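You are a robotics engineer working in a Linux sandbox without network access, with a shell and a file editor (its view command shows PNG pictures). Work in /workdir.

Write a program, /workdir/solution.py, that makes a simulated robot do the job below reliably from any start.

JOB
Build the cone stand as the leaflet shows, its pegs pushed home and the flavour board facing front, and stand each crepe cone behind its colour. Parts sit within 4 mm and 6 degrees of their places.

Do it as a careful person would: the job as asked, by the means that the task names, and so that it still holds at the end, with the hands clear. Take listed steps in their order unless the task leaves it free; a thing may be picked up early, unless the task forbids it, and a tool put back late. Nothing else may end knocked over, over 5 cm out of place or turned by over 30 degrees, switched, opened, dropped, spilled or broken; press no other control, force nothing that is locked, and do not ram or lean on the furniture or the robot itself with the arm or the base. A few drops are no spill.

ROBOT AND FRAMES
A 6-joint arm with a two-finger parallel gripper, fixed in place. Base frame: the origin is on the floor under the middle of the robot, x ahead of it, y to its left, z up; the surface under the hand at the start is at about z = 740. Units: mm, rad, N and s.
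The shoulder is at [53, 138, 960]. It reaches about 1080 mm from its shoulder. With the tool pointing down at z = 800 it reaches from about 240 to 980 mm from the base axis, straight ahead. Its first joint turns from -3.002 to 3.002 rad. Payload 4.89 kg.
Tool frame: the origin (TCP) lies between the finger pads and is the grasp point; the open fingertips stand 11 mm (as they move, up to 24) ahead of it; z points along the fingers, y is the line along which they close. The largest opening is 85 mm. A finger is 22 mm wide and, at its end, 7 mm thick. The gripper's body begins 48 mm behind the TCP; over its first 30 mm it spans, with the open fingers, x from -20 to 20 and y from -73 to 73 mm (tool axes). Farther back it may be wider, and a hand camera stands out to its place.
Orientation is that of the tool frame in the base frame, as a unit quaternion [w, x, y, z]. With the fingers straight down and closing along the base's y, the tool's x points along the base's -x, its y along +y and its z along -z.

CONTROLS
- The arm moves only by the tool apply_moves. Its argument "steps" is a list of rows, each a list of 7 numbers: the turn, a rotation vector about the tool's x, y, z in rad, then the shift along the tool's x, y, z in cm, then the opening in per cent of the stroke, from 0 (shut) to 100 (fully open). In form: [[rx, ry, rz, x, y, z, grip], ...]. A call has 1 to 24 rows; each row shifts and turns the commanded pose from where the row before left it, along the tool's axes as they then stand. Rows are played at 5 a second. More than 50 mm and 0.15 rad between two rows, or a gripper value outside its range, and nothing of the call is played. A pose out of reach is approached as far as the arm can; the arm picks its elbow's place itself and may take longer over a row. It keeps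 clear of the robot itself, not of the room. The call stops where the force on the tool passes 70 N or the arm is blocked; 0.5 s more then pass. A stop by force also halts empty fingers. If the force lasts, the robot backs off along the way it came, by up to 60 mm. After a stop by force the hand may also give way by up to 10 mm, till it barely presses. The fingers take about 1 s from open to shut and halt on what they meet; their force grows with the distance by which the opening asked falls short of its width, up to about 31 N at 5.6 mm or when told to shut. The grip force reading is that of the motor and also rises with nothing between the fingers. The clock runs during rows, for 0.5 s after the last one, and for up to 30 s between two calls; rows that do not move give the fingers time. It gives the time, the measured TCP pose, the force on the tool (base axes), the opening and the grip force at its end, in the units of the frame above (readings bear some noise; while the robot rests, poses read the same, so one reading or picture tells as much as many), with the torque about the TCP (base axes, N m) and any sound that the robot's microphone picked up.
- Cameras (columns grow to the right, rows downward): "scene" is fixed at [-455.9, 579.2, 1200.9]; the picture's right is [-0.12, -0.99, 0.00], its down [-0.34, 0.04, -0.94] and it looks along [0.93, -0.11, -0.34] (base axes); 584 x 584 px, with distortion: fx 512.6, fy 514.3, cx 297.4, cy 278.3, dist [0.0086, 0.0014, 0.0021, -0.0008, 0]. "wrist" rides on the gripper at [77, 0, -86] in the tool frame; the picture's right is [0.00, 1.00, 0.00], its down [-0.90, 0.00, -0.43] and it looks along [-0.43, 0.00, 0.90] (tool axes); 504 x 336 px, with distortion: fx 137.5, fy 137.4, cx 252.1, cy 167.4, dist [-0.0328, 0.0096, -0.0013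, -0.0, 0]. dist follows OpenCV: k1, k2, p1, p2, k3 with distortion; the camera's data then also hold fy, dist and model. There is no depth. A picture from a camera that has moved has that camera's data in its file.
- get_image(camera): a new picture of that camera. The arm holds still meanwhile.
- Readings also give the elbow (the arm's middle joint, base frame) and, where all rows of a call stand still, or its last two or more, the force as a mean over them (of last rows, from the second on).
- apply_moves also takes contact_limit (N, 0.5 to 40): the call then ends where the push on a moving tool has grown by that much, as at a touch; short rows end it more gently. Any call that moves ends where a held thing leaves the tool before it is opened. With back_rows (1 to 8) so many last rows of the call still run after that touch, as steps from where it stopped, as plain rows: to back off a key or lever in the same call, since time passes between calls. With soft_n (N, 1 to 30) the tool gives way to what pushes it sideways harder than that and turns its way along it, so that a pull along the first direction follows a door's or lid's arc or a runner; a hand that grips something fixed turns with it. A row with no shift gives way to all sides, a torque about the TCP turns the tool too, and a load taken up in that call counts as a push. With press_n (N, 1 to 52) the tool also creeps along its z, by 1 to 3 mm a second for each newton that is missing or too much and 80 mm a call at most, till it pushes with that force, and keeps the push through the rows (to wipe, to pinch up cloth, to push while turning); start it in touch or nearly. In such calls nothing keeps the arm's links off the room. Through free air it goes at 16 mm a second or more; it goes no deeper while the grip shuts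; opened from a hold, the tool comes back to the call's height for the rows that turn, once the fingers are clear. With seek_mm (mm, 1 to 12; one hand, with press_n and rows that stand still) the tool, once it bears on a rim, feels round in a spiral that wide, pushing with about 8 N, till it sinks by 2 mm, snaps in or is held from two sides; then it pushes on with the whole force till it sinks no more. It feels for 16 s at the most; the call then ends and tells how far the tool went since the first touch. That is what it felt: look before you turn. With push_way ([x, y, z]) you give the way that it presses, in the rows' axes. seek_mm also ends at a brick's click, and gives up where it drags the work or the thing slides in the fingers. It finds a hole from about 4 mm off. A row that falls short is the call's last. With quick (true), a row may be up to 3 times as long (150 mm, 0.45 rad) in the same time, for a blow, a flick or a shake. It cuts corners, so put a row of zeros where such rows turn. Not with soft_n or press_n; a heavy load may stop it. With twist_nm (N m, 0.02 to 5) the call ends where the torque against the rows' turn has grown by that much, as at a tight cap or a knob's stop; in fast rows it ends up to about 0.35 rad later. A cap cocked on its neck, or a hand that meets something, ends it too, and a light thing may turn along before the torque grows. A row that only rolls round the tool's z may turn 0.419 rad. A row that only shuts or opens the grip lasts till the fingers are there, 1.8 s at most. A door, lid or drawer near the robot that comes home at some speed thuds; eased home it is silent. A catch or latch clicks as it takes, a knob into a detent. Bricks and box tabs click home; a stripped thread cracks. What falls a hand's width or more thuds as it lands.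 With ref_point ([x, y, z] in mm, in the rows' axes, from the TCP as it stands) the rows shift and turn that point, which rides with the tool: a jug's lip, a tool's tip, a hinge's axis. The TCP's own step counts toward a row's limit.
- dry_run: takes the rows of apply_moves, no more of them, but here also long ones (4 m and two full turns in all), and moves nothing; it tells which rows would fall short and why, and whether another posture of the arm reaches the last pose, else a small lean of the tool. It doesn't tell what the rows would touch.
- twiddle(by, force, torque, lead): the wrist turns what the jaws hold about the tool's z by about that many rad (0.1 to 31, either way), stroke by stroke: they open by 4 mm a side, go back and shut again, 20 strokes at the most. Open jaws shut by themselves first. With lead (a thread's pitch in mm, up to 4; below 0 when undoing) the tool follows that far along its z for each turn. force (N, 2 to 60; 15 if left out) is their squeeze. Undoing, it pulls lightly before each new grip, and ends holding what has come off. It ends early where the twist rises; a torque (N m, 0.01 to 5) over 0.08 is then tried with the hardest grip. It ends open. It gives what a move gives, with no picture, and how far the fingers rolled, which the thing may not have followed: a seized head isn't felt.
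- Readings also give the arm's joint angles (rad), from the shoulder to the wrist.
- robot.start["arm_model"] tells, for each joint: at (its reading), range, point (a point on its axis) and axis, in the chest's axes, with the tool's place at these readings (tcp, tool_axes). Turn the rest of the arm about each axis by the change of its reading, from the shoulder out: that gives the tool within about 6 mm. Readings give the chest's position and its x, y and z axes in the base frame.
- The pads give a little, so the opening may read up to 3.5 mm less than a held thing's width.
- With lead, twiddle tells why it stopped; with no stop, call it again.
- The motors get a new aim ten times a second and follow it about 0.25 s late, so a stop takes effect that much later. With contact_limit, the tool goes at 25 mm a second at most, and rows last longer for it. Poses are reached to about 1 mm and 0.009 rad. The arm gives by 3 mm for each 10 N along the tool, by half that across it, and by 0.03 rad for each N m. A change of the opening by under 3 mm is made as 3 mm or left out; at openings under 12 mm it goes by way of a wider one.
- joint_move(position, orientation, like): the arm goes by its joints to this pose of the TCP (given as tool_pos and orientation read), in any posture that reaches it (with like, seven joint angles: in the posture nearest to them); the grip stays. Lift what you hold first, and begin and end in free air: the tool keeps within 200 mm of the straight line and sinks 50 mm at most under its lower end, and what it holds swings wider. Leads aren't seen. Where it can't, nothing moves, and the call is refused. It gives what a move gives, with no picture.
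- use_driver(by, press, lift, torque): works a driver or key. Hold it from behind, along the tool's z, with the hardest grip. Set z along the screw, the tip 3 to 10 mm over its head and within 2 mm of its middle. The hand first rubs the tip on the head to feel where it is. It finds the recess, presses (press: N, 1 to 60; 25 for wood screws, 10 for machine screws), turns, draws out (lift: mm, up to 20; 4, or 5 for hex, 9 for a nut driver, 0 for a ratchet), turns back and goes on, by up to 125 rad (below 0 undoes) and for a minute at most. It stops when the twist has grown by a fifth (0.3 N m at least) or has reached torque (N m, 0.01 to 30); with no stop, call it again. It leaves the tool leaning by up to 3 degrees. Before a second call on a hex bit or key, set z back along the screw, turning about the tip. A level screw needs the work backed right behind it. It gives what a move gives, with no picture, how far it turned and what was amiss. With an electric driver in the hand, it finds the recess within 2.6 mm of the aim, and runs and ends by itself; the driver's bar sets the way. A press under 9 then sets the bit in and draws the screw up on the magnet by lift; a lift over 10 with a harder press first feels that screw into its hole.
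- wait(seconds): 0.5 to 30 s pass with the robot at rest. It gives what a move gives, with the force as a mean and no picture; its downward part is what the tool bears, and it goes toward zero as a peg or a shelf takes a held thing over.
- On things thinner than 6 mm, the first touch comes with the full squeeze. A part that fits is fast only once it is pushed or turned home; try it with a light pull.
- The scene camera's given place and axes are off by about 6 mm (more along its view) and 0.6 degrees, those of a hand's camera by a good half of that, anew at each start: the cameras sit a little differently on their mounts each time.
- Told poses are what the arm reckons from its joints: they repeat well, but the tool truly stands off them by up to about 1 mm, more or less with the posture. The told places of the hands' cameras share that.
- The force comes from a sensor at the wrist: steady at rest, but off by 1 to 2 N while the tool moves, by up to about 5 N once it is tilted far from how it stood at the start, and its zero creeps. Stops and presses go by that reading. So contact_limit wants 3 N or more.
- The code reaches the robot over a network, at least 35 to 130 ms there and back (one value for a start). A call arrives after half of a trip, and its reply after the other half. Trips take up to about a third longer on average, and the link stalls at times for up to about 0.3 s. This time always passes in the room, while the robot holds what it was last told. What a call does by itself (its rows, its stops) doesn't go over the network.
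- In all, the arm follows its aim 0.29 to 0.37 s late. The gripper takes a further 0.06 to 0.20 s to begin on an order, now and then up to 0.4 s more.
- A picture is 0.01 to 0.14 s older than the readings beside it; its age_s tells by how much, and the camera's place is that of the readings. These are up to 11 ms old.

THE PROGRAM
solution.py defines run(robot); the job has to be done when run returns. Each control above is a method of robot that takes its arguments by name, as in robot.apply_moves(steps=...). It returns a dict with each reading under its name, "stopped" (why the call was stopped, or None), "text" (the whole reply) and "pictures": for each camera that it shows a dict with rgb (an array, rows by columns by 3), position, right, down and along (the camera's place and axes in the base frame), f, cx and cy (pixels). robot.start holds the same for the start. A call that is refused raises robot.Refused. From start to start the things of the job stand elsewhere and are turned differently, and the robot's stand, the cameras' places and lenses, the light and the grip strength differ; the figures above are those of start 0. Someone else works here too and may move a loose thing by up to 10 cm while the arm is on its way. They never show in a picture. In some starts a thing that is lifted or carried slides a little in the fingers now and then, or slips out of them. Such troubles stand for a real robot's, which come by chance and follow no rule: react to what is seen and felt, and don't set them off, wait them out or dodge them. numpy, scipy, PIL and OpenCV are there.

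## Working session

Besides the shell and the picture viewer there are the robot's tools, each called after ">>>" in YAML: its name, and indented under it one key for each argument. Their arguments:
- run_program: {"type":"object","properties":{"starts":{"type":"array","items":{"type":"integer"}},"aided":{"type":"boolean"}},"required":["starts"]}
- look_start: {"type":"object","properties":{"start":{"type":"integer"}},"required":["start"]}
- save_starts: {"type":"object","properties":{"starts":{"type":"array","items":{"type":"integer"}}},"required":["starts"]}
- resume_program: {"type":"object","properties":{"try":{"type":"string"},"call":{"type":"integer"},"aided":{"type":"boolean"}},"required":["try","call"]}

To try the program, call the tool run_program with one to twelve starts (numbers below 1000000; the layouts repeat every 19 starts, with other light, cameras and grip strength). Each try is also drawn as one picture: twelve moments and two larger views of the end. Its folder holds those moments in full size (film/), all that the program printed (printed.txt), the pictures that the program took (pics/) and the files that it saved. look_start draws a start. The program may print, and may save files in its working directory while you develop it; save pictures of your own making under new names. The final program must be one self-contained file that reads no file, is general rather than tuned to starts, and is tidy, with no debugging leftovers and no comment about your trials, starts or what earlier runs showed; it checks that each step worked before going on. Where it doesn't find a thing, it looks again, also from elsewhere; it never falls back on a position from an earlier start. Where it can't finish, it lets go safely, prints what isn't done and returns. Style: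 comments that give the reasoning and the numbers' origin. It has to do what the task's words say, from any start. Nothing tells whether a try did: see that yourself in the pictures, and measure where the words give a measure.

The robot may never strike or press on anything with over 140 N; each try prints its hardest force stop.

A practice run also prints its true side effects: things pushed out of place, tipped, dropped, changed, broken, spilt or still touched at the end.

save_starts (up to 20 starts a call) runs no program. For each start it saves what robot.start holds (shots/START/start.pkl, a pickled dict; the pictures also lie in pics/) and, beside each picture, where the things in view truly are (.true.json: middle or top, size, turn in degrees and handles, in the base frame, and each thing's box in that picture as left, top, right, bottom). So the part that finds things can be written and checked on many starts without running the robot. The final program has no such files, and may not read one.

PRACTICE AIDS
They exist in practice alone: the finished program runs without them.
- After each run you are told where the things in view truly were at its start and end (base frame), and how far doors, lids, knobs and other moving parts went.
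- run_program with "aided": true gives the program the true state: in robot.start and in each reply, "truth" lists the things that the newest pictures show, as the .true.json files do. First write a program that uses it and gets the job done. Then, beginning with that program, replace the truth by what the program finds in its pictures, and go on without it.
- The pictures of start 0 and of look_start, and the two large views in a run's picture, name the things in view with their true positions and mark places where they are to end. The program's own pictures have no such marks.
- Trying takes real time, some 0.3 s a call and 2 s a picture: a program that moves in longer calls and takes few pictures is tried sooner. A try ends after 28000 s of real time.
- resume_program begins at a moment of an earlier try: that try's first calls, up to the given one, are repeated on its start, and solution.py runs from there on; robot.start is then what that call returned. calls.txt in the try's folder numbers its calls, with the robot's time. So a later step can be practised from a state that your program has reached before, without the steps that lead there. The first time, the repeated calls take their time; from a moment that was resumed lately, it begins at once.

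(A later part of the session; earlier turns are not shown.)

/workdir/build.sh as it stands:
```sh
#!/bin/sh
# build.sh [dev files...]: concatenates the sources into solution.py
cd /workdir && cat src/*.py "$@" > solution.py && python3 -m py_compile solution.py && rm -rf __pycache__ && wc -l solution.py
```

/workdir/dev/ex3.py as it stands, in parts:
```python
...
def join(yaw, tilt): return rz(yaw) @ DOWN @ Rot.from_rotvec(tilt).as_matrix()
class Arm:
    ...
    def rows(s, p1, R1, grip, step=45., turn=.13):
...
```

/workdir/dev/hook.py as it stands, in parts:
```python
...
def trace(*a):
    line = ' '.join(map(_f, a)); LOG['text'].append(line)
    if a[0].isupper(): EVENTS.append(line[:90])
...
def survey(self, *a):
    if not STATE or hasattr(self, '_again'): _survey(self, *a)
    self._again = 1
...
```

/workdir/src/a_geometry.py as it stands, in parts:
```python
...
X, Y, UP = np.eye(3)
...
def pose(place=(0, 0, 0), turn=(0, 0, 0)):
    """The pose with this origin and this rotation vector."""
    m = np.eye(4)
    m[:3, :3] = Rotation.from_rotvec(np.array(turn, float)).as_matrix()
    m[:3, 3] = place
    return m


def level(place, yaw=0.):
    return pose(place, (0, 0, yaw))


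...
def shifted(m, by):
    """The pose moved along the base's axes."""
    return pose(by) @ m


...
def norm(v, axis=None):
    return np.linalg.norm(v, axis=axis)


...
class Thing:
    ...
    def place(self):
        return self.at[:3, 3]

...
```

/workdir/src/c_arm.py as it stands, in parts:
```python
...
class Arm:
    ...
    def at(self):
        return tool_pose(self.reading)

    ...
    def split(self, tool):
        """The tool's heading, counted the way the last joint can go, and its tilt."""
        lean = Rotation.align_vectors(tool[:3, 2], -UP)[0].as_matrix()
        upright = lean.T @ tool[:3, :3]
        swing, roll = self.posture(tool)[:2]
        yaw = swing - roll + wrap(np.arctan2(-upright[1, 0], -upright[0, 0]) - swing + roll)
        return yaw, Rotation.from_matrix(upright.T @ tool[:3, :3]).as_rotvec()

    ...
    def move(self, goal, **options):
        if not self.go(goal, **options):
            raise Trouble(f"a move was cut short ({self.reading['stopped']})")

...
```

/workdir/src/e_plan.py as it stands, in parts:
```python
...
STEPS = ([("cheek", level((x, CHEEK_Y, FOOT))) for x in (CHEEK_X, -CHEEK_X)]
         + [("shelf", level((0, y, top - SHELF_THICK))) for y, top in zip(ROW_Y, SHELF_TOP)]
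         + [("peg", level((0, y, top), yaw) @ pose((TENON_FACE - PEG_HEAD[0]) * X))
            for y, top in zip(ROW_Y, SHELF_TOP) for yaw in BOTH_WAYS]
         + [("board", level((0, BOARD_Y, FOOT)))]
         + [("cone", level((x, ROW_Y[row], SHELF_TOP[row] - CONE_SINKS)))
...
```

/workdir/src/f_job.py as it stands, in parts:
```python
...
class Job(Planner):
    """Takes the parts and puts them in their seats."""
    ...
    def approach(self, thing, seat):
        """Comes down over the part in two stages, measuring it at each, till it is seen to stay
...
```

>>> run_program:
  starts: [0,6]

```text
start 0: the program ran to its end; ended at 276 s after 188 calls; force stops 0; side effects: stand banana broken; stand chocolate broken; stand strawberry broken; stand banana broken; stand chocolate broken; picture: runs/019_start0/film.png
truly, at the start (base frame, mm): stand plinth middle [595.0, 458.0, 753.0], turned 132.0 degrees; stand cheek middle [383.0, 641.0, 825.0], turned -38.0 degrees; stand cheek middle [427.0, 607.0, 825.0], turned -38.0 degrees; cone shelf middle [290.0, 471.0, 746.0], turned -49.0 degrees; locking peg middle [198.0, 717.0, 748.0], turned -76.0 degrees; locking peg middle [729.0, 14.0, 748.0], turned -155.0 degrees; red crepe cone middle [841.0, 290.0, 814.0], turned -45.0 degrees; yellow crepe cone middle [840.0, 184.0, 814.0], turned -45.0 degrees; brown crepe cone middle [735.0, 289.0, 814.0], turned -45.0 degrees; cone shelf middle [583.0, 216.0, 746.0], turned -30.0 degrees; locking peg middle [285.0, 656.0, 748.0], turned 143.0 degrees; locking peg middle [750.0, 83.0, 748.0], turned -59.0 degrees; red crepe cone middle [894.0, 238.0, 814.0], turned -45.0 degrees; yellow crepe cone middle [788.0, 236.0, 814.0], turned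 -45.0 degrees; brown crepe cone middle [789.0, 342.0, 814.0], turned -45.0 degrees; flavour board middle [342.0, 795.0, 773.0], turned 68.0 degrees
truly, at the end (base frame, mm): stand plinth middle [595.0, 458.0, 753.0], turned 132.0 degrees; stand cheek middle [383.0, 641.0, 825.0], turned -38.0 degrees; stand cheek middle [427.0, 607.0, 825.0], turned -38.0 degrees; cone shelf middle [290.0, 471.0, 746.0], turned -49.0 degrees; locking peg middle [198.0, 717.0, 748.0], turned -76.0 degrees; locking peg middle [729.0, 14.0, 748.0], turned -155.0 degrees; red crepe cone middle [843.0, 289.0, 814.0], turned -45.0 degrees; yellow crepe cone middle [842.0, 183.0, 813.0], turned -48.0 degrees; brown crepe cone middle [737.0, 288.0, 813.0], turned -48.0 degrees; cone shelf middle [583.0, 216.0, 746.0], turned -30.0 degrees; locking peg middle [285.0, 656.0, 748.0], turned 143.0 degrees; locking peg middle [750.0, 83.0, 748.0], turned -59.0 degrees; red crepe cone middle [896.0, 237.0, 812.0], turned -45.0 degrees; yellow crepe cone middle [790.0, 235.0, 813.0], turned -45.0 degrees; brown crepe cone middle [791.0, 341.0, 813.0], turned -48.0 degrees; flavour board middle [342.0, 795.0, 773.0], turned 68.0 degrees
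Not in place: cheek, cheek, shelf, shelf, peg, peg, peg, peg, board, cone, cone, cone, cone, cone, cone.
built 0 cpu 30

start 6: the program ran to its end; ended at 551 s after 412 calls; force stops 0; side effects: stand strawberry broken; stand strawberry broken; stand chocolate broken; picture: runs/019_start6/film.png
truly, at the start (base frame, mm): stand plinth middle [468.0, 443.0, 753.0], turned -32.0 degrees; stand cheek middle [219.0, 607.0, 825.0], turned -42.0 degrees; stand cheek middle [261.0, 570.0, 825.0], turned -42.0 degrees; cone shelf middle [211.0, 420.0, 746.0], turned -43.0 degrees; locking peg middle [9.0, 591.0, 748.0], turned -36.0 degrees; locking peg middle [576.0, 170.0, 748.0], turned 114.0 degrees; red crepe cone middle [737.0, 280.0, 814.0], turned -45.0 degrees; yellow crepe cone middle [735.0, 174.0, 814.0], turned -45.0 degrees; brown crepe cone middle [631.0, 279.0, 814.0], turned -45.0 degrees; cone shelf middle [448.0, 188.0, 746.0], turned -49.0 degrees; locking peg middle [119.0, 605.0, 748.0], turned -139.0 degrees; locking peg middle [644.0, 102.0, 748.0], turned -70.0 degrees; red crepe cone middle [789.0, 227.0, 814.0], turned -45.0 degrees; yellow crepe cone middle [683.0, 227.0, 814.0], turned -45.0 degrees; brown crepe cone middle [685.0, 333.0, 814.0], turned -45.0 degrees; flavour board middle [244.0, 767.0, 773.0], turned 50.0 degrees
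truly, at the end (base frame, mm): stand plinth middle [468.0, 443.0, 753.0], turned -32.0 degrees; stand cheek middle [219.0, 607.0, 825.0], turned -42.0 degrees; stand cheek middle [261.0, 570.0, 825.0], turned -42.0 degrees; cone shelf middle [211.0, 420.0, 746.0], turned -43.0 degrees; locking peg middle [9.0, 591.0, 748.0], turned -36.0 degrees; locking peg middle [576.0, 170.0, 748.0], turned 114.0 degrees; red crepe cone middle [738.0, 285.0, 813.0], turned -45.0 degrees; yellow crepe cone middle [736.0, 179.0, 814.0], turned -46.0 degrees; brown crepe cone middle [632.0, 284.0, 814.0], turned -45.0 degrees; cone shelf middle [448.0, 188.0, 746.0], turned -49.0 degrees; locking peg middle [119.0, 605.0, 748.0], turned -139.0 degrees; locking peg middle [644.0, 102.0, 748.0], turned -70.0 degrees; red crepe cone middle [790.0, 232.0, 812.0], turned -45.0 degrees; yellow crepe cone middle [684.0, 232.0, 814.0], turned -45.0 degrees; brown crepe cone middle [686.0, 338.0, 812.0], turned -45.0 degrees; flavour board middle [244.0, 767.0, 773.0], turned 50.0 degrees
Not in place: cheek, cheek, shelf, shelf, peg, peg, peg, peg, board, cone, cone, cone, cone, cone, cone.
built 0 cpu 33
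```

```bash
cd /workdir && grep -hE "^cone|left|hard|heard" runs/019_start*/trace.txt | cut -c1-520
```

```text
stopped stopped in row 1: the held thing left the tool; the commanded pose is now the measured one
left 49 time_s: 76.6 | tool_pos: [736.0, 289.4, 867.6] | orientation: [0.001, 0.061, 0.998, -0.001] | contact_force: [-0.1, 0.4, -0.1] | mean force: [0.05, 0.22, 0.38] | torque: [-0.05, -0.01, 0.01] | width: 49.1 | gripper_force: 0.1 | joint angles: [0.222, 0.696, 0.0, 1.34, 2.037, 1.574, 0.344] | elbow: [324.9, 67.1, 1286.0] | joints allow a turn about the tool's z of: [2.618, -3.316] | chest position: [-0.2, 0.0, 960.1] | chest axes: [[1.0, 0.0, 0.0], [0.0, 1.0, 0.0], [0.0, 0.0, 1.0]] | stopped in row 1: the held
cone 26 49 3 49.6/0.8 49.1/0.1 CLOSE
stopped stopped in row 1: the held thing left the tool; the commanded pose is now the measured one
left 48 time_s: 88.0 | tool_pos: [788.0, 237.4, 868.4] | orientation: [0.0, 0.011, 1.0, 0.0] | contact_force: [-0.1, 0.4, 0.0] | mean force: [0.08, 0.28, 0.02] | torque: [-0.06, -0.02, 0.01] | width: 48.8 | gripper_force: 0.3 | joint angles: [0.14, 0.764, 0.0, 1.215, 1.979, 1.571, 0.161] | elbow: [351.0, 47.9, 1266.9] | joints allow a turn about the tool's z of: [2.793, -3.142] | chest position: [-0.2, 0.0, 960.1] | chest axes: [[1.0, 0.0, 0.0], [0.0, 1.0, 0.0], [0.0, 0.0, 1.0]] | stopped in row 1: the held thing l
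cone 26 48 2 48.8/0.3 CLOSE
stopped stopped in row 1: the held thing left the tool; the commanded pose is now the measured one
left 47 time_s: 176.7 | tool_pos: [840.7, 184.9, 868.9] | orientation: [0.0, 0.071, 0.997, 0.001] | contact_force: [-0.4, 0.1, 0.1] | mean force: [-0.23, -0.09, 0.24] | torque: [-0.01, -0.04, 0.01] | width: 46.4 | gripper_force: 0.1 | joint angles: [0.065, 0.853, 0.0, 1.051, 1.904, 1.569, 0.206] | elbow: [378.8, 27.9, 1239.0] | joints allow a turn about the tool's z of: [2.793, -3.142] | chest position: [-0.2, 0.0, 960.1] | chest axes: [[1.0, 0.0, 0.0], [0.0, 1.0, 0.0], [0.0, 0.0, 1.0]] | stopped in row 1: the held
cone 26 47 23 49.1/4.8 48.8/6.2 48.8/5.9 49.1/5.7 48.5/5.6 48.5/3.5 48.8/6.3 48.8/6.0 48.5/3.3 48.5/3.1 48.5/2.9 48.5/3.4 48.5/2.5 48.5/2.7 48.5/3.6 48.5/3.1 48.5/3.7 48.5/5.2 48.5/4.0 47.9/2.7 48.5/3.7 46.4/0.1 CLOSE
stopped stopped in row 1: the held thing left the tool; the commanded pose is now the measured one
left 49 time_s: 190.8 | tool_pos: [789.7, 342.1, 883.0] | orientation: [-0.001, 0.06, 0.998, 0.002] | contact_force: [-0.1, -0.2, -0.1] | mean force: [-0.03, 0.42, 0.06] | torque: [0.04, -0.01, -0.01] | width: 53.2 | gripper_force: 1.2 | joint angles: [0.271, 0.852, 0.0, 1.018, 1.869, 1.567, 0.391] | elbow: [366.0, 92.0, 1240.0] | joints allow a turn about the tool's z of: [2.618, -3.316] | chest position: [-0.2, 0.0, 960.1] | chest axes: [[1.0, 0.0, 0.0], [0.0, 1.0, 0.0], [0.0, 0.0, 1.0]] | stopped in row 1: the h
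cone 12 49 3 49.6/2.8 53.2/1.2 CLOSE
stopped stopped in row 1: the held thing left the tool; the commanded pose is now the measured one
left 48 time_s: 240.9 | tool_pos: [842.2, 289.7, 883.2] | orientation: [-0.001, 0.047, 0.999, 0.0] | contact_force: [0.0, 0.2, -0.4] | mean force: [-0.02, 0.17, -0.23] | torque: [-0.03, -0.02, 0.01] | width: 49.1 | gripper_force: 1.2 | joint angles: [0.194, 0.934, 0.0, 0.862, 1.794, 1.569, 0.286] | elbow: [394.0, 72.0, 1212.9] | joints allow a turn about the tool's z of: [2.618, -3.316] | chest position: [-0.2, 0.0, 960.1] | chest axes: [[1.0, 0.0, 0.0], [0.0, 1.0, 0.0], [0.0, 0.0, 1.0]] | stopped in row 1: the hel
cone 12 48 13 49.6/4.1 49.6/6.7 49.6/3.9 49.6/6.6 49.6/3.8 49.1/5.5 49.1/3.6 49.6/5.4 49.6/6.1 49.6/4.1 48.8/11.4 49.1/1.2 CLOSE
stopped stopped in row 1: the held thing left the tool; the commanded pose is now the measured one
left 47 time_s: 268.4 | tool_pos: [895.5, 235.7, 882.9] | orientation: [-0.044, 0.697, 0.715, 0.043] | contact_force: [-0.1, -0.2, -0.8] | mean force: [-0.07, -0.16, -0.81] | torque: [0.04, -0.02, 0.0] | width: 47.3 | gripper_force: 0.2 | joint angles: [0.086, 1.025, 0.0, 0.696, 1.728, 1.447, 1.632] | elbow: [421.1, 37.9, 1180.9] | joints allow a turn about the tool's z of: [1.396, -4.538] | chest position: [-0.2, 0.0, 960.1] | chest axes: [[1.0, 0.0, 0.0], [0.0, 1.0, 0.0], [0.0, 0.0, 1.0]] | stopped in row 1: the 
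cone 12 47 6 48.8/5.0 48.8/6.3 48.8/8.5 48.8/7.0 47.3/0.2 CLOSE
cone 26 49 25 49.9/1.5 49.9/0.7 49.3/1.4 49.9/1.0 49.9/0.9 49.5/1.7 49.9/1.2 49.5/2.4 49.9/1.1 49.5/2.6 49.5/1.1 49.5/1.8 49.5/1.4 49.5/0.5 49.5/2.0 49.5/0.9 49.5/0.2 49.3/1.3 49.5/1.6 49.5/0.9 49.3/1.2 49.5/1.4 49.3/1.9 49.9/1.3 49.3/1.5
cone 26 48 25 49.3/3.0 49.3/3.1 49.3/4.5 49.5/3.7 49.3/2.9 49.3/3.9 49.5/3.6 49.3/2.8 49.3/3.5 49.5/4.3 49.3/3.5 49.3/3.2 49.3/4.3 49.3/4.1 49.3/3.6 49.3/2.7 49.5/4.0 49.5/3.6 49.5/3.9 49.3/3.1 49.3/3.8 49.5/3.6 49.3/2.8 49.3/4.2 49.3/3.6
cone 26 47 25 48.8/5.0 48.8/6.8 48.8/6.6 49.3/4.9 48.8/7.2 48.8/5.2 48.8/7.9 49.3/5.4 48.8/7.6 49.3/4.4 49.3/7.7 48.8/7.4 49.3/4.9 48.8/7.0 49.3/4.8 48.8/5.0 48.8/4.3 48.4/6.6 48.8/5.0 49.3/5.3 48.8/5.1 48.4/3.6 48.8/4.0 48.4/5.9 48.4/4.0
stopped stopped in row 1: the held thing left the tool; the commanded pose is now the measured one
left 49 time_s: 416.8 | tool_pos: [685.0, 337.4, 882.8] | orientation: [0.0, 0.037, 0.999, -0.001] | contact_force: [-0.4, -0.1, 0.2] | mean force: [-0.21, -0.18, 0.21] | torque: [0.03, 0.01, 0.01] | width: 49.3 | gripper_force: 0.0 | joint angles: [0.305, 0.627, 0.0, 1.421, 2.046, 1.573, 0.38] | elbow: [295.2, 82.0, 1304.0] | joints allow a turn about the tool's z of: [2.618, -3.316] | chest position: [0.2, -0.1, 960.1] | chest axes: [[1.0, 0.0, 0.0], [0.0, 1.0, 0.0], [0.0, 0.0, 1.0]] | stopped in row 1: the held 
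cone 12 49 12 49.5/2.0 49.5/1.0 49.5/2.5 49.9/1.6 49.5/2.5 49.9/1.3 49.5/2.5 49.5/2.7 49.9/2.2 49.5/1.8 49.3/0.0 CLOSE
cone 12 48 25 45.1/0.1 48.0/0.1 48.0/0.1 48.0/0.1 48.4/0.1 48.4/0.1 48.4/0.1 48.4/0.2 48.4/0.1 48.4/0.2 48.4/0.1 48.4/0.1 48.4/0.1 48.4/0.1 48.4/0.0 48.4/0.1 48.4/0.1 48.4/0.1 48.4/0.1 48.4/0.0 48.4/0.0 48.4/0.1 48.4/0.0 48.4/0.1 48.4/0.1
stopped stopped in row 1: the held thing left the tool; the commanded pose is now the measured one
left 47 time_s: 544.1 | tool_pos: [789.2, 232.5, 883.6] | orientation: [0.001, -0.019, 1.0, -0.001] | contact_force: [-0.7, -0.6, -1.2] | mean force: [-0.52, -0.83, 0.12] | torque: [0.06, 0.03, 0.02] | width: 44.0 | gripper_force: 21.4 | joint angles: [0.134, 0.749, 0.0, 1.203, 1.953, 1.574, 0.094] | elbow: [345.9, 45.9, 1271.0] | joints allow a turn about the tool's z of: [2.967, -3.142] | chest position: [0.2, -0.1, 960.1] | chest axes: [[1.0, 0.0, 0.0], [0.0, 1.0, 0.0], [0.0, 0.0, 1.0]] | stopped in row 1: the h
cone 12 47 6 48.8/8.5 48.4/6.4 48.4/5.1 48.8/4.2 44.0/21.4 CLOSE
```

```bash
cd /workdir; cat > dev/ex6.py <<'EOF'

def build(self):
    self.survey(); arm = self.arm
    cones = sorted([t for t in self.loose if t.name == 'cone'], key=lambda t: norm(t.place[:2]))
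    def raw(rows, **k):
        r = arm.reading = arm.robot.apply_moves(steps=[[0, 0, 0, 0, 0, dz / 10, o / .85] for dz, o in rows], **k); arm.opening = rows[-1][1]
        bad = bool(r['stopped']) or r['gripper_force'] > 12 or r['width'] < arm.opening - 1.2
        return bad, '%.1f/%.1f/%+.1f' % (r['width'], r['gripper_force'], arm.force @ arm.at[:3, 1]) + '!' * bad
    P = [('centre', 0, [(0, 48)], {}), ('off2', 2, [(0, 48)], {}), ('slow', 2, [(0, o) for o in np.linspace(60, 48, 20)], {}),
         ('onefinger', 4, [(0, 52)], {}), ('soft', 2, [(0, 48)] * 4, dict(soft_n=1)), ('long', 0, [(0, 48)] * 24, {})]
    for k, thing in enumerate(cones):
        grip, back = self.approach(thing, STEPS[9][1]); name, off, rows, opt = P[k]; tool = thing.at @ grip.tool
        arm.move(tool, step=8); out = []
        for i in range(14):
            arm.aim = arm.at; arm.move(tool @ level((0, off * (-1) ** i, 0), .05 * (-1) ** i))
            bad, s = raw(rows, **opt); out.append(s)
            if not bad: bad, s = raw([(0, rows[-1][1])] * 3); out[-1] += '>' + s[5:-5] + '!' * bad
            if bad: break
            if raw([(0, 63)])[0]: out.append('OPEN'); break
        trace('cone', name, len(out), *out); raw([(0, 66)]); arm.aim = arm.at; arm.move(shifted(tool, 60 * UP), step=15)
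Job.build = build
EOF
./build.sh dev/hook.py dev/ex6.py
```

```text
2180 solution.py
```

>>> run_program:
  starts: [0,6,8]
  aided: true

```text
start 0: the program ran to its end; ended at 340 s after 236 calls; force stops 0; side effects: stand strawberry broken; stand banana broken; stand chocolate broken; stand strawberry broken; picture: runs/020_start0/film.png
truly, at the start (base frame, mm): stand plinth middle [595.0, 458.0, 753.0], turned 132.0 degrees; stand cheek middle [383.0, 641.0, 825.0], turned -38.0 degrees; stand cheek middle [427.0, 607.0, 825.0], turned -38.0 degrees; cone shelf middle [290.0, 471.0, 746.0], turned -49.0 degrees; locking peg middle [198.0, 717.0, 748.0], turned -76.0 degrees; locking peg middle [729.0, 14.0, 748.0], turned -155.0 degrees; red crepe cone middle [841.0, 290.0, 814.0], turned -45.0 degrees; yellow crepe cone middle [840.0, 184.0, 814.0], turned -45.0 degrees; brown crepe cone middle [735.0, 289.0, 814.0], turned -45.0 degrees; cone shelf middle [583.0, 216.0, 746.0], turned -30.0 degrees; locking peg middle [285.0, 656.0, 748.0], turned 143.0 degrees; locking peg middle [750.0, 83.0, 748.0], turned -59.0 degrees; red crepe cone middle [894.0, 238.0, 814.0], turned -45.0 degrees; yellow crepe cone middle [788.0, 236.0, 814.0], turned -45.0 degrees; brown crepe cone middle [789.0, 342.0, 814.0], turned -45.0 degrees; flavour board middle [342.0, 795.0, 773.0], turned 68.0 degrees
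truly, at the end (base frame, mm): stand plinth middle [595.0, 458.0, 753.0], turned 132.0 degrees; stand cheek middle [383.0, 641.0, 825.0], turned -38.0 degrees; stand cheek middle [427.0, 607.0, 825.0], turned -38.0 degrees; cone shelf middle [290.0, 471.0, 746.0], turned -49.0 degrees; locking peg middle [198.0, 717.0, 748.0], turned -76.0 degrees; locking peg middle [729.0, 14.0, 748.0], turned -155.0 degrees; red crepe cone middle [844.0, 289.0, 813.0], turned -45.0 degrees; yellow crepe cone middle [843.0, 183.0, 813.0], turned -46.0 degrees; brown crepe cone middle [738.0, 288.0, 813.0], turned -48.0 degrees; cone shelf middle [583.0, 216.0, 746.0], turned -30.0 degrees; locking peg middle [285.0, 656.0, 748.0], turned 143.0 degrees; locking peg middle [750.0, 83.0, 748.0], turned -59.0 degrees; red crepe cone middle [896.0, 237.0, 812.0], turned -45.0 degrees; yellow crepe cone middle [790.0, 235.0, 814.0], turned -45.0 degrees; brown crepe cone middle [791.0, 341.0, 814.0], turned -45.0 degrees; flavour board middle [342.0, 795.0, 773.0], turned 68.0 degrees
Not in place: cheek, cheek, shelf, shelf, peg, peg, peg, peg, board, cone, cone, cone, cone, cone, cone.
built 0 cpu 29

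start 6: the program ran to its end; ended at 100 s after 49 calls; force stops 0; side effects: stand chocolate broken; stand banana broken; stand banana is still touched; picture: runs/020_start6/film.png
truly, at the start (base frame, mm): stand plinth middle [468.0, 443.0, 753.0], turned -32.0 degrees; stand cheek middle [219.0, 607.0, 825.0], turned -42.0 degrees; stand cheek middle [261.0, 570.0, 825.0], turned -42.0 degrees; cone shelf middle [211.0, 420.0, 746.0], turned -43.0 degrees; locking peg middle [9.0, 591.0, 748.0], turned -36.0 degrees; locking peg middle [576.0, 170.0, 748.0], turned 114.0 degrees; red crepe cone middle [737.0, 280.0, 814.0], turned -45.0 degrees; yellow crepe cone middle [735.0, 174.0, 814.0], turned -45.0 degrees; brown crepe cone middle [631.0, 279.0, 814.0], turned -45.0 degrees; cone shelf middle [448.0, 188.0, 746.0], turned -49.0 degrees; locking peg middle [119.0, 605.0, 748.0], turned -139.0 degrees; locking peg middle [644.0, 102.0, 748.0], turned -70.0 degrees; red crepe cone middle [789.0, 227.0, 814.0], turned -45.0 degrees; yellow crepe cone middle [683.0, 227.0, 814.0], turned -45.0 degrees; brown crepe cone middle [685.0, 333.0, 814.0], turned -45.0 degrees; flavour board middle [244.0, 767.0, 773.0], turned 50.0 degrees
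truly, at the end (base frame, mm): stand plinth middle [468.0, 443.0, 753.0], turned -32.0 degrees; stand cheek middle [219.0, 607.0, 825.0], turned -42.0 degrees; stand cheek middle [261.0, 570.0, 825.0], turned -42.0 degrees; cone shelf middle [211.0, 420.0, 746.0], turned -43.0 degrees; locking peg middle [9.0, 591.0, 748.0], turned -36.0 degrees; locking peg middle [576.0, 170.0, 748.0], turned 114.0 degrees; red crepe cone middle [737.0, 282.0, 814.0], turned -46.0 degrees; yellow crepe cone middle [735.0, 176.0, 814.0], turned -46.0 degrees; brown crepe cone middle [631.0, 282.0, 812.0], turned -46.0 degrees; cone shelf middle [448.0, 188.0, 746.0], turned -49.0 degrees; locking peg middle [119.0, 605.0, 748.0], turned -139.0 degrees; locking peg middle [644.0, 102.0, 748.0], turned -70.0 degrees; red crepe cone middle [789.0, 229.0, 814.0], turned -46.0 degrees; yellow crepe cone middle [683.0, 229.0, 813.0], turned -46.0 degrees; brown crepe cone middle [686.0, 335.0, 814.0], turned -46.0 degrees; flavour board middle [244.0, 767.0, 773.0], turned 50.0 degrees
ine 2167, in raw
    return bad, '%.1f/%.1f/%+.1f' % (r['width'], r['gripper_force'], arm.force @ arm.at[:3, 1]) + '!' * bad
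                                                                                                  ~~~~^~~~~
TypeError: can't multiply sequence by non-int of type 'numpy.bool'

built 0 cpu 27

start 8: the program ran to its end; ended at 225 s after 156 calls; force stops 0; side effects: stand chocolate is still touched; picture: runs/020_start8/film.png
truly, at the start (base frame, mm): stand plinth middle [497.0, 416.0, 753.0], turned -51.0 degrees; stand cheek middle [291.0, 609.0, 825.0], turned -43.0 degrees; stand cheek middle [332.0, 571.0, 825.0], turned -43.0 degrees; cone shelf middle [240.0, 361.0, 746.0], turned -54.0 degrees; locking peg middle [96.0, 553.0, 748.0], turned 121.0 degrees; locking peg middle [631.0, -5.0, 748.0], turned -49.0 degrees; red crepe cone middle [700.0, 226.0, 814.0], turned -46.0 degrees; yellow crepe cone middle [697.0, 120.0, 814.0], turned -46.0 degrees; brown crepe cone middle [594.0, 226.0, 814.0], turned -46.0 degrees; cone shelf middle [482.0, 132.0, 746.0], turned -40.0 degrees; locking peg middle [123.0, 643.0, 748.0], turned 108.0 degrees; locking peg middle [691.0, 11.0, 748.0], turned -36.0 degrees; red crepe cone middle [752.0, 173.0, 814.0], turned -46.0 degrees; yellow crepe cone middle [646.0, 173.0, 814.0], turned -46.0 degrees; brown crepe cone middle [649.0, 279.0, 814.0], turned -46.0 degrees; flavour board middle [276.0, 710.0, 773.0], turned 47.0 degrees
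truly, at the end (base frame, mm): stand plinth middle [497.0, 416.0, 753.0], turned -51.0 degrees; stand cheek middle [291.0, 609.0, 825.0], turned -43.0 degrees; stand cheek middle [332.0, 571.0, 825.0], turned -43.0 degrees; cone shelf middle [240.0, 361.0, 746.0], turned -54.0 degrees; locking peg middle [96.0, 553.0, 748.0], turned 121.0 degrees; locking peg middle [631.0, -5.0, 748.0], turned -49.0 degrees; red crepe cone middle [702.0, 227.0, 814.0], turned -46.0 degrees; yellow crepe cone middle [699.0, 121.0, 814.0], turned -46.0 degrees; brown crepe cone middle [596.0, 227.0, 814.0], turned -46.0 degrees; cone shelf middle [482.0, 132.0, 746.0], turned -40.0 degrees; locking peg middle [123.0, 643.0, 748.0], turned 108.0 degrees; locking peg middle [691.0, 11.0, 748.0], turned -36.0 degrees; red crepe cone middle [753.0, 174.0, 814.0], turned -46.0 degrees; yellow crepe cone middle [647.0, 174.0, 814.0], turned -46.0 degrees; brown crepe cone middle [650.0, 280.0, 814.0], turned -46.0 degrees; flavour board middle [276.0, 710.0, 773.0], turned 47.0 degrees
ine 2167, in raw
    return bad, '%.1f/%.1f/%+.1f' % (r['width'], r['gripper_force'], arm.force @ arm.at[:3, 1]) + '!' * bad
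                                                                                                  ~~~~^~~~~
TypeError: can't multiply sequence by non-int of type 'numpy.bool'

built 0 cpu 27
```

```bash
cd /workdir && grep -hE "^cone|crash|Error" runs/020_start*/trace.txt | cut -c1-330
```

```text
cone centre 1 57.6/0.0/-0.0!
cone off2 14 49.1/3.7/-2.0>3.7 49.1/3.0/+2.8>3.1 49.1/3.8/-2.2>3.6 49.1/2.8/+2.0>2.8 49.1/3.0/-2.4>3.3 49.1/2.7/+2.6>2.6 49.1/3.3/-2.1>3.4 49.1/3.0/+2.9>2.8 49.1/3.3/-2.2>2.8 49.1/2.6/+2.9>2.9 49.1/3.2/-2.6>3.2 49.1/3.0/+2.4>2.6 49.1/3.8/-2.2>3.5 49.1/2.4/+2.4>2.3
cone slow 1 47.9/0.5/-0.8!
cone onefinger 14 52.4/1.1/-1.8>0.4 52.4/1.1/+1.8>0.7 52.9/0.7/-0.8>0.3 52.9/0.8/+1.5>0.5 52.0/1.2/-1.8>0.9 52.4/0.6/+1.8>0.4 52.9/0.5/-1.0>0.9 52.9/0.5/+2.0>0.6 52.4/0.9/-1.4>0.7 52.4/1.5/+2.2>0.7 52.9/1.4/-1.4>0.1 52.0/1.1/+2.1>0.8 52.4/0.7/-1.5>0.9 52.9/1.5/+2.5>1.6
cone soft 13 49.1/3.1/-1.4>2.6 49.1/3.5/+0.7>4.1 49.1/2.6/-0.1>2.8 49.6/2.9/+1.0>3.7 49.1/3.2/-0.7>3.0 49.6/3.7/+0.9>3.3 49.1/2.8/-0.4>3.0 49.1/3.5/+1.5>3.0 49.1/3.3/-0.0>2.6 49.1/3.5/+0.9>3.2 49.1/2.3/-0.3>3.0 49.6/4.0/+1.2>3.4 48.5/0.1/+0.4!
cone long 1 50.8/1.4/-0.5!
cone centre 1 44.9/23.4/-0.5!
cone off2 1 48.4/0.1/-0.3!
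crash Traceback (most recent call last):
TypeError: can't multiply sequence by non-int of type 'numpy.bool'
cone centre 14 49.5/2.5/-1.1>3.0 49.5/3.1/+0.0>3.0 49.5/2.4/+0.3>3.1 49.1/3.1/+0.6>2.9 49.1/3.2/-0.9>3.0 49.1/2.9/+0.6>2.7 49.1/2.9/-0.6>3.4 49.5/3.1/-0.5>3.0 49.1/2.7/-1.0>2.5 49.1/2.8/+0.2>3.2 49.5/2.5/-0.2>3.6 49.1/2.9/+1.3>3.1 49.1/3.2/-0.5>3.3 49.1/3.3/-1.2>3.2
cone off2 14 49.1/2.7/-2.6>3.0 49.1/3.3/+2.3>3.8 49.1/2.4/-2.5>1.9 49.1/2.6/+2.0>3.2 49.1/2.6/-2.9>3.1 49.5/3.5/+2.2>3.1 49.1/2.9/-2.1>2.5 49.1/3.9/+1.8>3.1 49.1/2.5/-2.2>3.4 49.1/3.7/+1.8>3.2 49.1/2.7/-2.7>2.6 49.1/3.3/+1.8>3.3 49.1/2.9/-2.3>3.4 49.1/3.0/+1.8>2.8
crash Traceback (most recent call last):
TypeError: can't multiply sequence by non-int of type 'numpy.bool'
```

```bash
cd /workdir && python3 - <<'EOF'
import numpy as np
for r in ('019_start0','020_start0','020_start6'):
    L=[l.split() for l in open(f'runs/{r}/calls.txt')]
    L=[l for l in L if l[0].isdigit()]
    t=np.array([float(l[1]) for l in L]); d=np.diff(t,prepend=0)
    print(r); print(' '.join(('\nP' if 'image' in l[3] else '')+'%.1f'%x for l,x in zip(L[22:],d[22:])))
EOF
head -3 runs/020_start6/calls.txt; cat runs/020_start6/trace.txt | tail -22 | cut -c1-200 | head -14
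```

```text
019_start0
27.8 4.7 1.3 
P0.0 1.6 
P0.1 2.1 1.0 1.3 1.1 2.2 2.2 1.7 1.8 
P0.1 1.6 
P0.1 2.0 1.9 1.3 1.7 1.8 
P0.1 1.6 
P0.0 2.1 1.3 1.1 1.1 2.1 1.1 1.1 1.8 1.3 1.1 2.1 1.3 1.1 1.3 1.3 1.1 1.1 1.3 1.1 1.5 1.3 1.1 1.1 1.3 1.1 2.1 1.1 1.3 1.1 1.1 1.1 1.3 1.3 1.1 1.1 1.3 1.1 1.3 1.1 1.1 1.3 1.3 1.1 1.3 1.3 1.1 1.2 1.1 1.1 1.3 1.1 1.1 1.1 1.1 1.1 1.1 1.1 1.1 1.1 1.3 1.3 1.3 1.3 1.1 2.2 1.3 1.5 2.2 
P0.0 1.7 
P0.0 1.7 1.5 1.3 1.0 1.9 1.3 1.5 1.8 
P0.0 1.7 
P0.0 1.6 1.3 1.3 1.1 1.5 1.3 1.1 1.3 1.1 1.1 1.5 1.3 1.1 1.3 1.3 1.1 1.5 1.3 1.0 1.1 1.1 1.1 1.5 1.3 1.1 1.3 1.3 1.1 1.3 1.1 1.1 1.1 1.1 1.1 2.0 1.1 1.4 3.7 
P0.0 1.6 
P0.0 1.7 1.3 1.3 1.1 1.3 1.3 1.1 1.5 1.3 1.0 1.5 1.3 1.1 2.9 1.3 1.5 1.3 3.7
020_start0
26.7 4.7 1.3 
P0.1 1.6 
P0.0 2.1 1.1 2.0 1.1 1.5 1.8 
P0.0 1.7 
P0.0 2.1 1.1 1.2 1.3 1.1 1.1 1.3 1.3 1.3 1.1 1.3 1.3 1.3 1.1 1.3 1.3 1.3 1.1 1.3 1.3 1.3 1.1 1.3 1.3 1.3 1.1 1.3 1.3 1.3 1.1 1.3 1.3 1.0 1.2 1.3 1.2 1.3 1.1 1.3 1.3 1.3 1.1 1.3 1.3 1.3 1.1 1.1 1.3 1.3 1.1 1.3 1.3 1.1 1.1 1.3 1.3 1.2 1.6 1.5 1.8 
P0.0 1.6 
P0.1 2.0 1.2 5.6 1.3 1.7 2.2 
P0.0 1.6 
P0.1 2.0 1.1 1.3 1.3 1.3 1.1 1.4 1.3 1.0 1.2 1.1 1.2 1.2 1.1 1.0 1.3 1.1 1.1 1.1 1.3 1.3 1.1 1.3 1.3 1.1 1.1 1.1 1.3 1.3 1.1 1.1 1.3 1.3 1.1 1.3 1.3 1.3 1.0 1.4 1.2 1.1 1.1 1.1 1.3 1.1 1.1 1.1 1.3 1.1 1.1 1.3 1.4 1.3 1.1 1.3 1.3 1.1 0.8 1.5 1.9 
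P0.0 1.6 
P0.1 2.0 1.1 1.9 1.3 1.3 1.1 1.9 1.3 1.3 1.1 1.9 1.3 1.3 1.1 1.8 1.3 1.3 1.1 1.7 1.3 1.3 1.1 1.9 1.3 1.3 1.1 2.1 1.3 1.3 1.1 1.9 1.3 1.3 1.1 2.1 1.2 1.1 1.1 1.9 1.3 1.1 1.1 1.9 1.3 1.3 1.1 1.9 1.3 1.3 1.1 2.1 1.3 1.5 3.8 
P0.1 1.6 
P0.0 2.1 1.1 1.9 1.3 1.7 1.3 3.7
020_start6
26.9 4.9 1.3 
P0.1 1.6 
P0.1 2.0 1.2 1.3 1.1 1.8 1.8 
P0.1 1.6 
P0.1 2.1 1.1 1.9 1.3 1.5 1.9 
P0.0 1.7 
P0.1 2.1 1.1 4.7
1 3.3 s apply_moves
2 3.4 s get_image
3 5.9 s apply_moves
#14 spot cone 0.87 [0.5 0.1 0.0]
stopped stopped in row 1: the held thing left the tool; the commanded pose is now the measured one
cone off2 1 48.4/0.1/-0.3!
plan cone -0.000 0.000 [-0.0 0.0 -1.0] 0
#15 spot cone 0.89 [0.1 0.9 0.0]
#16 spot cone 0.84 [-0.1 0.5 0.0]
crash Traceback (most recent call last):
  File "solution.py", line 2152, in run
    try: _run(Proxy(robot))
         ~~~~^^^^^^^^^^^^^^
  File "solution.py", line 2070, in run
    job.build()
    ~~~~~~~~~^^
  File "solution.py", line 2175, in build
```

```bash
cd /workdir && cat > dev/ex6.py <<'EOF'

def build(self):
    self.survey(); arm = self.arm
    cones = sorted([t for t in self.loose if t.name == 'cone'], key=lambda t: norm(t.place[:2]))
    rng = np.random.default_rng(int(arm.robot.start['tool_pos'][0]))
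    def raw(rows, **k):
        t = arm.reading['time_s']
        r = arm.reading = arm.robot.apply_moves(steps=[[0, 0, 0, 0, 0, dz / 10, o / .85] for dz, o in rows], **k); arm.opening = rows[-1][1]
        bad = bool(r['stopped'] or r['gripper_force'] > 19 or r['width'] < arm.opening - 1.2 or (r['gripper_force'] < .5 and arm.opening < 49))
        return bad, '%.1f/%.1f' % (r['width'], r['gripper_force']) + '!' * bad + '~' * bool(r['time_s'] - t > 1.65)
    for thing, ask in zip(cones, rng.permutation([48, 47, 46.5, 46, 45.5, 45])):
        grip, back = self.approach(thing, STEPS[9][1]); tool = thing.at @ grip.tool
        arm.move(tool, step=8); out = []
        for i in range(40):
            bad, s = raw([(0, ask)]); out.append(s)
            if bad: break
            if raw([(0, rng.uniform(55, 70))])[0]: out.append('OPEN'); break
        f = [float(s.split('/')[1].strip('!~')) for s in out[:-1]] or [0]
        trace('cone', ask, len(out), 'force', min(f), np.mean(f), max(f), *out[:5], '...', *out[-4:]); raw([(0, 66)]); arm.aim = arm.at; arm.move(shifted(tool, 60 * UP), step=15)
Job.build = build
EOF
./build.sh dev/hook.py dev/ex6.py
```

```text
2179 solution.py
```

>>> run_program:
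  starts: [0,6,8]
  aided: true

```text
start 0: the program ran to its end; ended at 439 s after 287 calls; force stops 0; side effects: stand strawberry broken; stand banana broken; stand chocolate broken; picture: runs/021_start0/film.png
truly, at the start (base frame, mm): stand plinth middle [595.0, 458.0, 753.0], turned 132.0 degrees; stand cheek middle [383.0, 641.0, 825.0], turned -38.0 degrees; stand cheek middle [427.0, 607.0, 825.0], turned -38.0 degrees; cone shelf middle [290.0, 471.0, 746.0], turned -49.0 degrees; locking peg middle [198.0, 717.0, 748.0], turned -76.0 degrees; locking peg middle [729.0, 14.0, 748.0], turned -155.0 degrees; red crepe cone middle [841.0, 290.0, 814.0], turned -45.0 degrees; yellow crepe cone middle [840.0, 184.0, 814.0], turned -45.0 degrees; brown crepe cone middle [735.0, 289.0, 814.0], turned -45.0 degrees; cone shelf middle [583.0, 216.0, 746.0], turned -30.0 degrees; locking peg middle [285.0, 656.0, 748.0], turned 143.0 degrees; locking peg middle [750.0, 83.0, 748.0], turned -59.0 degrees; red crepe cone middle [894.0, 238.0, 814.0], turned -45.0 degrees; yellow crepe cone middle [788.0, 236.0, 814.0], turned -45.0 degrees; brown crepe cone middle [789.0, 342.0, 814.0], turned -45.0 degrees; flavour board middle [342.0, 795.0, 773.0], turned 68.0 degrees
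truly, at the end (base frame, mm): stand plinth middle [595.0, 458.0, 753.0], turned 132.0 degrees; stand cheek middle [383.0, 641.0, 825.0], turned -38.0 degrees; stand cheek middle [427.0, 607.0, 825.0], turned -38.0 degrees; cone shelf middle [290.0, 471.0, 746.0], turned -49.0 degrees; locking peg middle [198.0, 717.0, 748.0], turned -76.0 degrees; locking peg middle [729.0, 14.0, 748.0], turned -155.0 degrees; red crepe cone middle [843.0, 290.0, 814.0], turned -45.0 degrees; yellow crepe cone middle [842.0, 184.0, 814.0], turned -45.0 degrees; brown crepe cone middle [737.0, 289.0, 813.0], turned -46.0 degrees; cone shelf middle [583.0, 216.0, 746.0], turned -30.0 degrees; locking peg middle [285.0, 656.0, 748.0], turned 143.0 degrees; locking peg middle [750.0, 83.0, 748.0], turned -59.0 degrees; red crepe cone middle [896.0, 238.0, 812.0], turned -44.0 degrees; yellow crepe cone middle [790.0, 236.0, 813.0], turned -45.0 degrees; brown crepe cone middle [791.0, 342.0, 813.0], turned -45.0 degrees; flavour board middle [342.0, 795.0, 773.0], turned 68.0 degrees
Not in place: cheek, cheek, shelf, shelf, peg, peg, peg, peg, board, cone, cone, cone, cone, cone, cone.
built 0 cpu 29

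start 6: the program ran to its end; ended at 446 s after 308 calls; force stops 0; side effects: stand strawberry broken; stand chocolate broken; stand banana broken; picture: runs/021_start6/film.png
truly, at the start (base frame, mm): stand plinth middle [468.0, 443.0, 753.0], turned -32.0 degrees; stand cheek middle [219.0, 607.0, 825.0], turned -42.0 degrees; stand cheek middle [261.0, 570.0, 825.0], turned -42.0 degrees; cone shelf middle [211.0, 420.0, 746.0], turned -43.0 degrees; locking peg middle [9.0, 591.0, 748.0], turned -36.0 degrees; locking peg middle [576.0, 170.0, 748.0], turned 114.0 degrees; red crepe cone middle [737.0, 280.0, 814.0], turned -45.0 degrees; yellow crepe cone middle [735.0, 174.0, 814.0], turned -45.0 degrees; brown crepe cone middle [631.0, 279.0, 814.0], turned -45.0 degrees; cone shelf middle [448.0, 188.0, 746.0], turned -49.0 degrees; locking peg middle [119.0, 605.0, 748.0], turned -139.0 degrees; locking peg middle [644.0, 102.0, 748.0], turned -70.0 degrees; red crepe cone middle [789.0, 227.0, 814.0], turned -45.0 degrees; yellow crepe cone middle [683.0, 227.0, 814.0], turned -45.0 degrees; brown crepe cone middle [685.0, 333.0, 814.0], turned -45.0 degrees; flavour board middle [244.0, 767.0, 773.0], turned 50.0 degrees
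truly, at the end (base frame, mm): stand plinth middle [468.0, 443.0, 753.0], turned -32.0 degrees; stand cheek middle [219.0, 607.0, 825.0], turned -42.0 degrees; stand cheek middle [261.0, 570.0, 825.0], turned -42.0 degrees; cone shelf middle [211.0, 420.0, 746.0], turned -43.0 degrees; locking peg middle [9.0, 591.0, 748.0], turned -36.0 degrees; locking peg middle [576.0, 170.0, 748.0], turned 114.0 degrees; red crepe cone middle [737.0, 284.0, 813.0], turned -45.0 degrees; yellow crepe cone middle [736.0, 178.0, 813.0], turned -45.0 degrees; brown crepe cone middle [631.0, 283.0, 813.0], turned -45.0 degrees; cone shelf middle [448.0, 188.0, 746.0], turned -49.0 degrees; locking peg middle [119.0, 605.0, 748.0], turned -139.0 degrees; locking peg middle [644.0, 102.0, 748.0], turned -70.0 degrees; red crepe cone middle [790.0, 231.0, 813.0], turned -47.0 degrees; yellow crepe cone middle [683.0, 230.0, 813.0], turned -45.0 degrees; brown crepe cone middle [685.0, 336.0, 814.0], turned -45.0 degrees; flavour board middle [244.0, 767.0, 773.0], turned 50.0 degrees
Not in place: cheek, cheek, shelf, shelf, peg, peg, peg, peg, board, cone, cone, cone, cone, cone, cone.
built 0 cpu 28

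start 8: the program ran to its end; ended at 736 s after 544 calls; force stops 0; side effects: stand banana broken; picture: runs/021_start8/film.png
truly, at the start (base frame, mm): stand plinth middle [497.0, 416.0, 753.0], turned -51.0 degrees; stand cheek middle [291.0, 609.0, 825.0], turned -43.0 degrees; stand cheek middle [332.0, 571.0, 825.0], turned -43.0 degrees; cone shelf middle [240.0, 361.0, 746.0], turned -54.0 degrees; locking peg middle [96.0, 553.0, 748.0], turned 121.0 degrees; locking peg middle [631.0, -5.0, 748.0], turned -49.0 degrees; red crepe cone middle [700.0, 226.0, 814.0], turned -46.0 degrees; yellow crepe cone middle [697.0, 120.0, 814.0], turned -46.0 degrees; brown crepe cone middle [594.0, 226.0, 814.0], turned -46.0 degrees; cone shelf middle [482.0, 132.0, 746.0], turned -40.0 degrees; locking peg middle [123.0, 643.0, 748.0], turned 108.0 degrees; locking peg middle [691.0, 11.0, 748.0], turned -36.0 degrees; red crepe cone middle [752.0, 173.0, 814.0], turned -46.0 degrees; yellow crepe cone middle [646.0, 173.0, 814.0], turned -46.0 degrees; brown crepe cone middle [649.0, 279.0, 814.0], turned -46.0 degrees; flavour board middle [276.0, 710.0, 773.0], turned 47.0 degrees
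truly, at the end (base frame, mm): stand plinth middle [497.0, 416.0, 753.0], turned -51.0 degrees; stand cheek middle [291.0, 609.0, 825.0], turned -43.0 degrees; stand cheek middle [332.0, 571.0, 825.0], turned -43.0 degrees; cone shelf middle [240.0, 361.0, 746.0], turned -54.0 degrees; locking peg middle [96.0, 553.0, 748.0], turned 121.0 degrees; locking peg middle [631.0, -5.0, 748.0], turned -49.0 degrees; red crepe cone middle [701.0, 229.0, 814.0], turned -46.0 degrees; yellow crepe cone middle [698.0, 123.0, 814.0], turned -46.0 degrees; brown crepe cone middle [595.0, 229.0, 814.0], turned -46.0 degrees; cone shelf middle [482.0, 132.0, 746.0], turned -40.0 degrees; locking peg middle [123.0, 643.0, 748.0], turned 108.0 degrees; locking peg middle [691.0, 11.0, 748.0], turned -36.0 degrees; red crepe cone middle [753.0, 176.0, 813.0], turned -45.0 degrees; yellow crepe cone middle [646.0, 176.0, 812.0], turned -46.0 degrees; brown crepe cone middle [649.0, 282.0, 814.0], turned -46.0 degrees; flavour board middle [276.0, 710.0, 773.0], turned 47.0 degrees
Not in place: cheek, cheek, shelf, shelf, peg, peg, peg, peg, board, cone, cone, cone, cone, cone, cone.
built 0 cpu 29
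```

```bash
cd /workdir && grep -hE "^cone|crash|Error" runs/021_start*/trace.txt | cut -c1-330
```

```text
cone 45.00 40 force 6.20 7.83 11.60 47.3/6.2~ 47.3/6.8~ 46.8/7.7 46.8/7.6 46.8/8.8 ... 46.8/8.0 46.8/8.1 47.3/7.4~ 46.8/7.4
cone 48.00 1 force 0 0.000 0 47.9/0.1!~ ... 47.9/0.1!~
cone 45.50 40 force 6.20 7.36 8.50 47.6/7.4~ 47.6/6.5~ 47.6/7.7 47.6/7.2 47.6/7.9 ... 47.6/7.0~ 47.6/6.6~ 47.6/8.5 47.6/6.9~
cone 47.00 2 force 5.30 5.30 5.30 48.8/5.3 53.2/1.5!~ ... 48.8/5.3 53.2/1.5!~
cone 46.50 3 force 7.80 9.50 11.20 48.5/7.8~ 47.9/11.2 47.9/3.1!~ ... 48.5/7.8~ 47.9/11.2 47.9/3.1!~
cone 46.00 26 force 5.80 8.04 8.90 48.5/8.5~ 48.5/8.2~ 48.5/8.6~ 48.5/8.2~ 48.5/8.0~ ... 47.9/8.3 47.9/7.5 47.6/5.8~ 51.7/1.0!~
cone 45.00 2 force 2.90 2.90 2.90 45.5/2.9~ 46.0/2.4!~ ... 45.5/2.9~ 46.0/2.4!~
cone 46.00 4 force 1.00 5.90 8.50 48.4/8.2 45.1/8.5~ 46.4/1.0 46.4/0.0! ... 48.4/8.2 45.1/8.5~ 46.4/1.0 46.4/0.0!
cone 48.00 1 force 0 0.000 0 48.4/0.1!~ ... 48.4/0.1!~
cone 47.00 40 force 1.20 2.33 12.20 48.8/6.2~ 48.8/4.9 48.0/12.2 48.4/3.7 48.4/3.2 ... 48.4/1.2 48.0/2.3 48.4/1.4 48.0/1.9~
cone 46.50 35 force 4.30 6.04 9.10 48.8/5.8 48.8/6.6 48.8/7.6 48.8/7.5 48.8/7.4 ... 48.4/5.2 48.4/6.7 48.4/4.6 49.3/0.0!~
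cone 45.50 40 force 6.80 9.02 10.80 48.8/9.9~ 48.0/10.8 48.0/10.0 48.0/7.5~ 47.5/9.5 ... 47.5/9.6 48.0/7.7 48.0/6.8~ 48.0/7.4
cone 48.00 40 force 2.20 3.04 4.30 49.1/2.4 49.1/3.0 49.1/3.1 49.1/3.2 49.1/2.7 ... 49.1/2.8 49.1/3.1 49.1/2.8 49.1/2.9
cone 47.00 39 force 2.00 4.88 6.80 48.8/4.4 48.8/3.8 48.8/6.8 48.8/4.4 48.8/6.5 ... 48.4/4.0 48.4/3.5 48.0/2.0 47.6/0.0!~
cone 46.50 40 force 5.30 6.03 6.80 48.8/5.8 48.8/6.0 48.8/6.0 48.8/6.0 48.8/5.8 ... 49.1/6.3 49.1/6.0 49.1/5.8 49.1/5.7
cone 46.00 40 force 5.70 6.11 7.30 48.4/7.1~ 48.4/6.3 48.4/6.6 48.4/5.7 48.4/5.8 ... 48.4/5.9 48.4/5.8 48.4/6.3 48.4/6.6
cone 45.50 40 force 5.80 7.39 8.80 48.4/8.2~ 48.4/8.5 48.4/7.7~ 48.4/8.2~ 48.4/7.5~ ... 48.4/6.4 48.4/6.1 48.0/8.1~ 48.4/6.5
cone 45.00 40 force 7.30 8.12 8.90 48.0/8.6 48.0/8.1 48.0/8.0 48.0/8.6~ 48.0/8.9~ ... 47.6/8.2~ 47.6/8.2~ 47.6/8.0~ 47.6/8.2~
```

```bash
cd /workdir; cat > dev/ex6.py <<'EOF'

def build(self):
    self.survey(); arm = self.arm
    cones = sorted([t for t in self.loose if t.name == 'cone'], key=lambda t: norm(t.place[:2]))
    def raw(rows, **k):
        t = arm.reading['time_s']
        r = arm.reading = arm.robot.apply_moves(steps=[[0, 0, 0, 0, 0, dz / 10, o / .85] for dz, o in rows], **k); arm.opening = rows[-1][1]
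        bad = bool(r['stopped'] or r['gripper_force'] > 10 or r['width'] < arm.opening - 1.2 or (r['gripper_force'] < .5 and arm.opening < 49))
        return bad, '%.1f/%.1f/%+.1f' % (r['width'], r['gripper_force'], arm.force @ arm.at[:3, 1]) + '!' * bad + '~' * bool(r['time_s'] - t > 1.65)
    for k, thing in enumerate(cones):
        grip, back = self.approach(thing, STEPS[9][1]); tool = thing.at @ grip.tool
        arm.move(tool, step=8); out = []
        for i, off in enumerate([3 * (-1) ** (k + i) for i in range(6)] + [0] * 8):
            arm.aim = arm.at; arm.move(tool @ pose(off * Y))
            bad, s = raw([(0, 48)]); out.append(s + ' |' * (i == 5))
            if bad: break
            if raw([(0, 61)])[0]: out.append('OPEN'); break
        trace('cone', len(out), *out); raw([(0, 66)]); arm.aim = arm.at; arm.move(shifted(tool, 60 * UP), step=15)
Job.build = build
EOF
./build.sh dev/hook.py dev/ex6.py
```

```text
2178 solution.py
```

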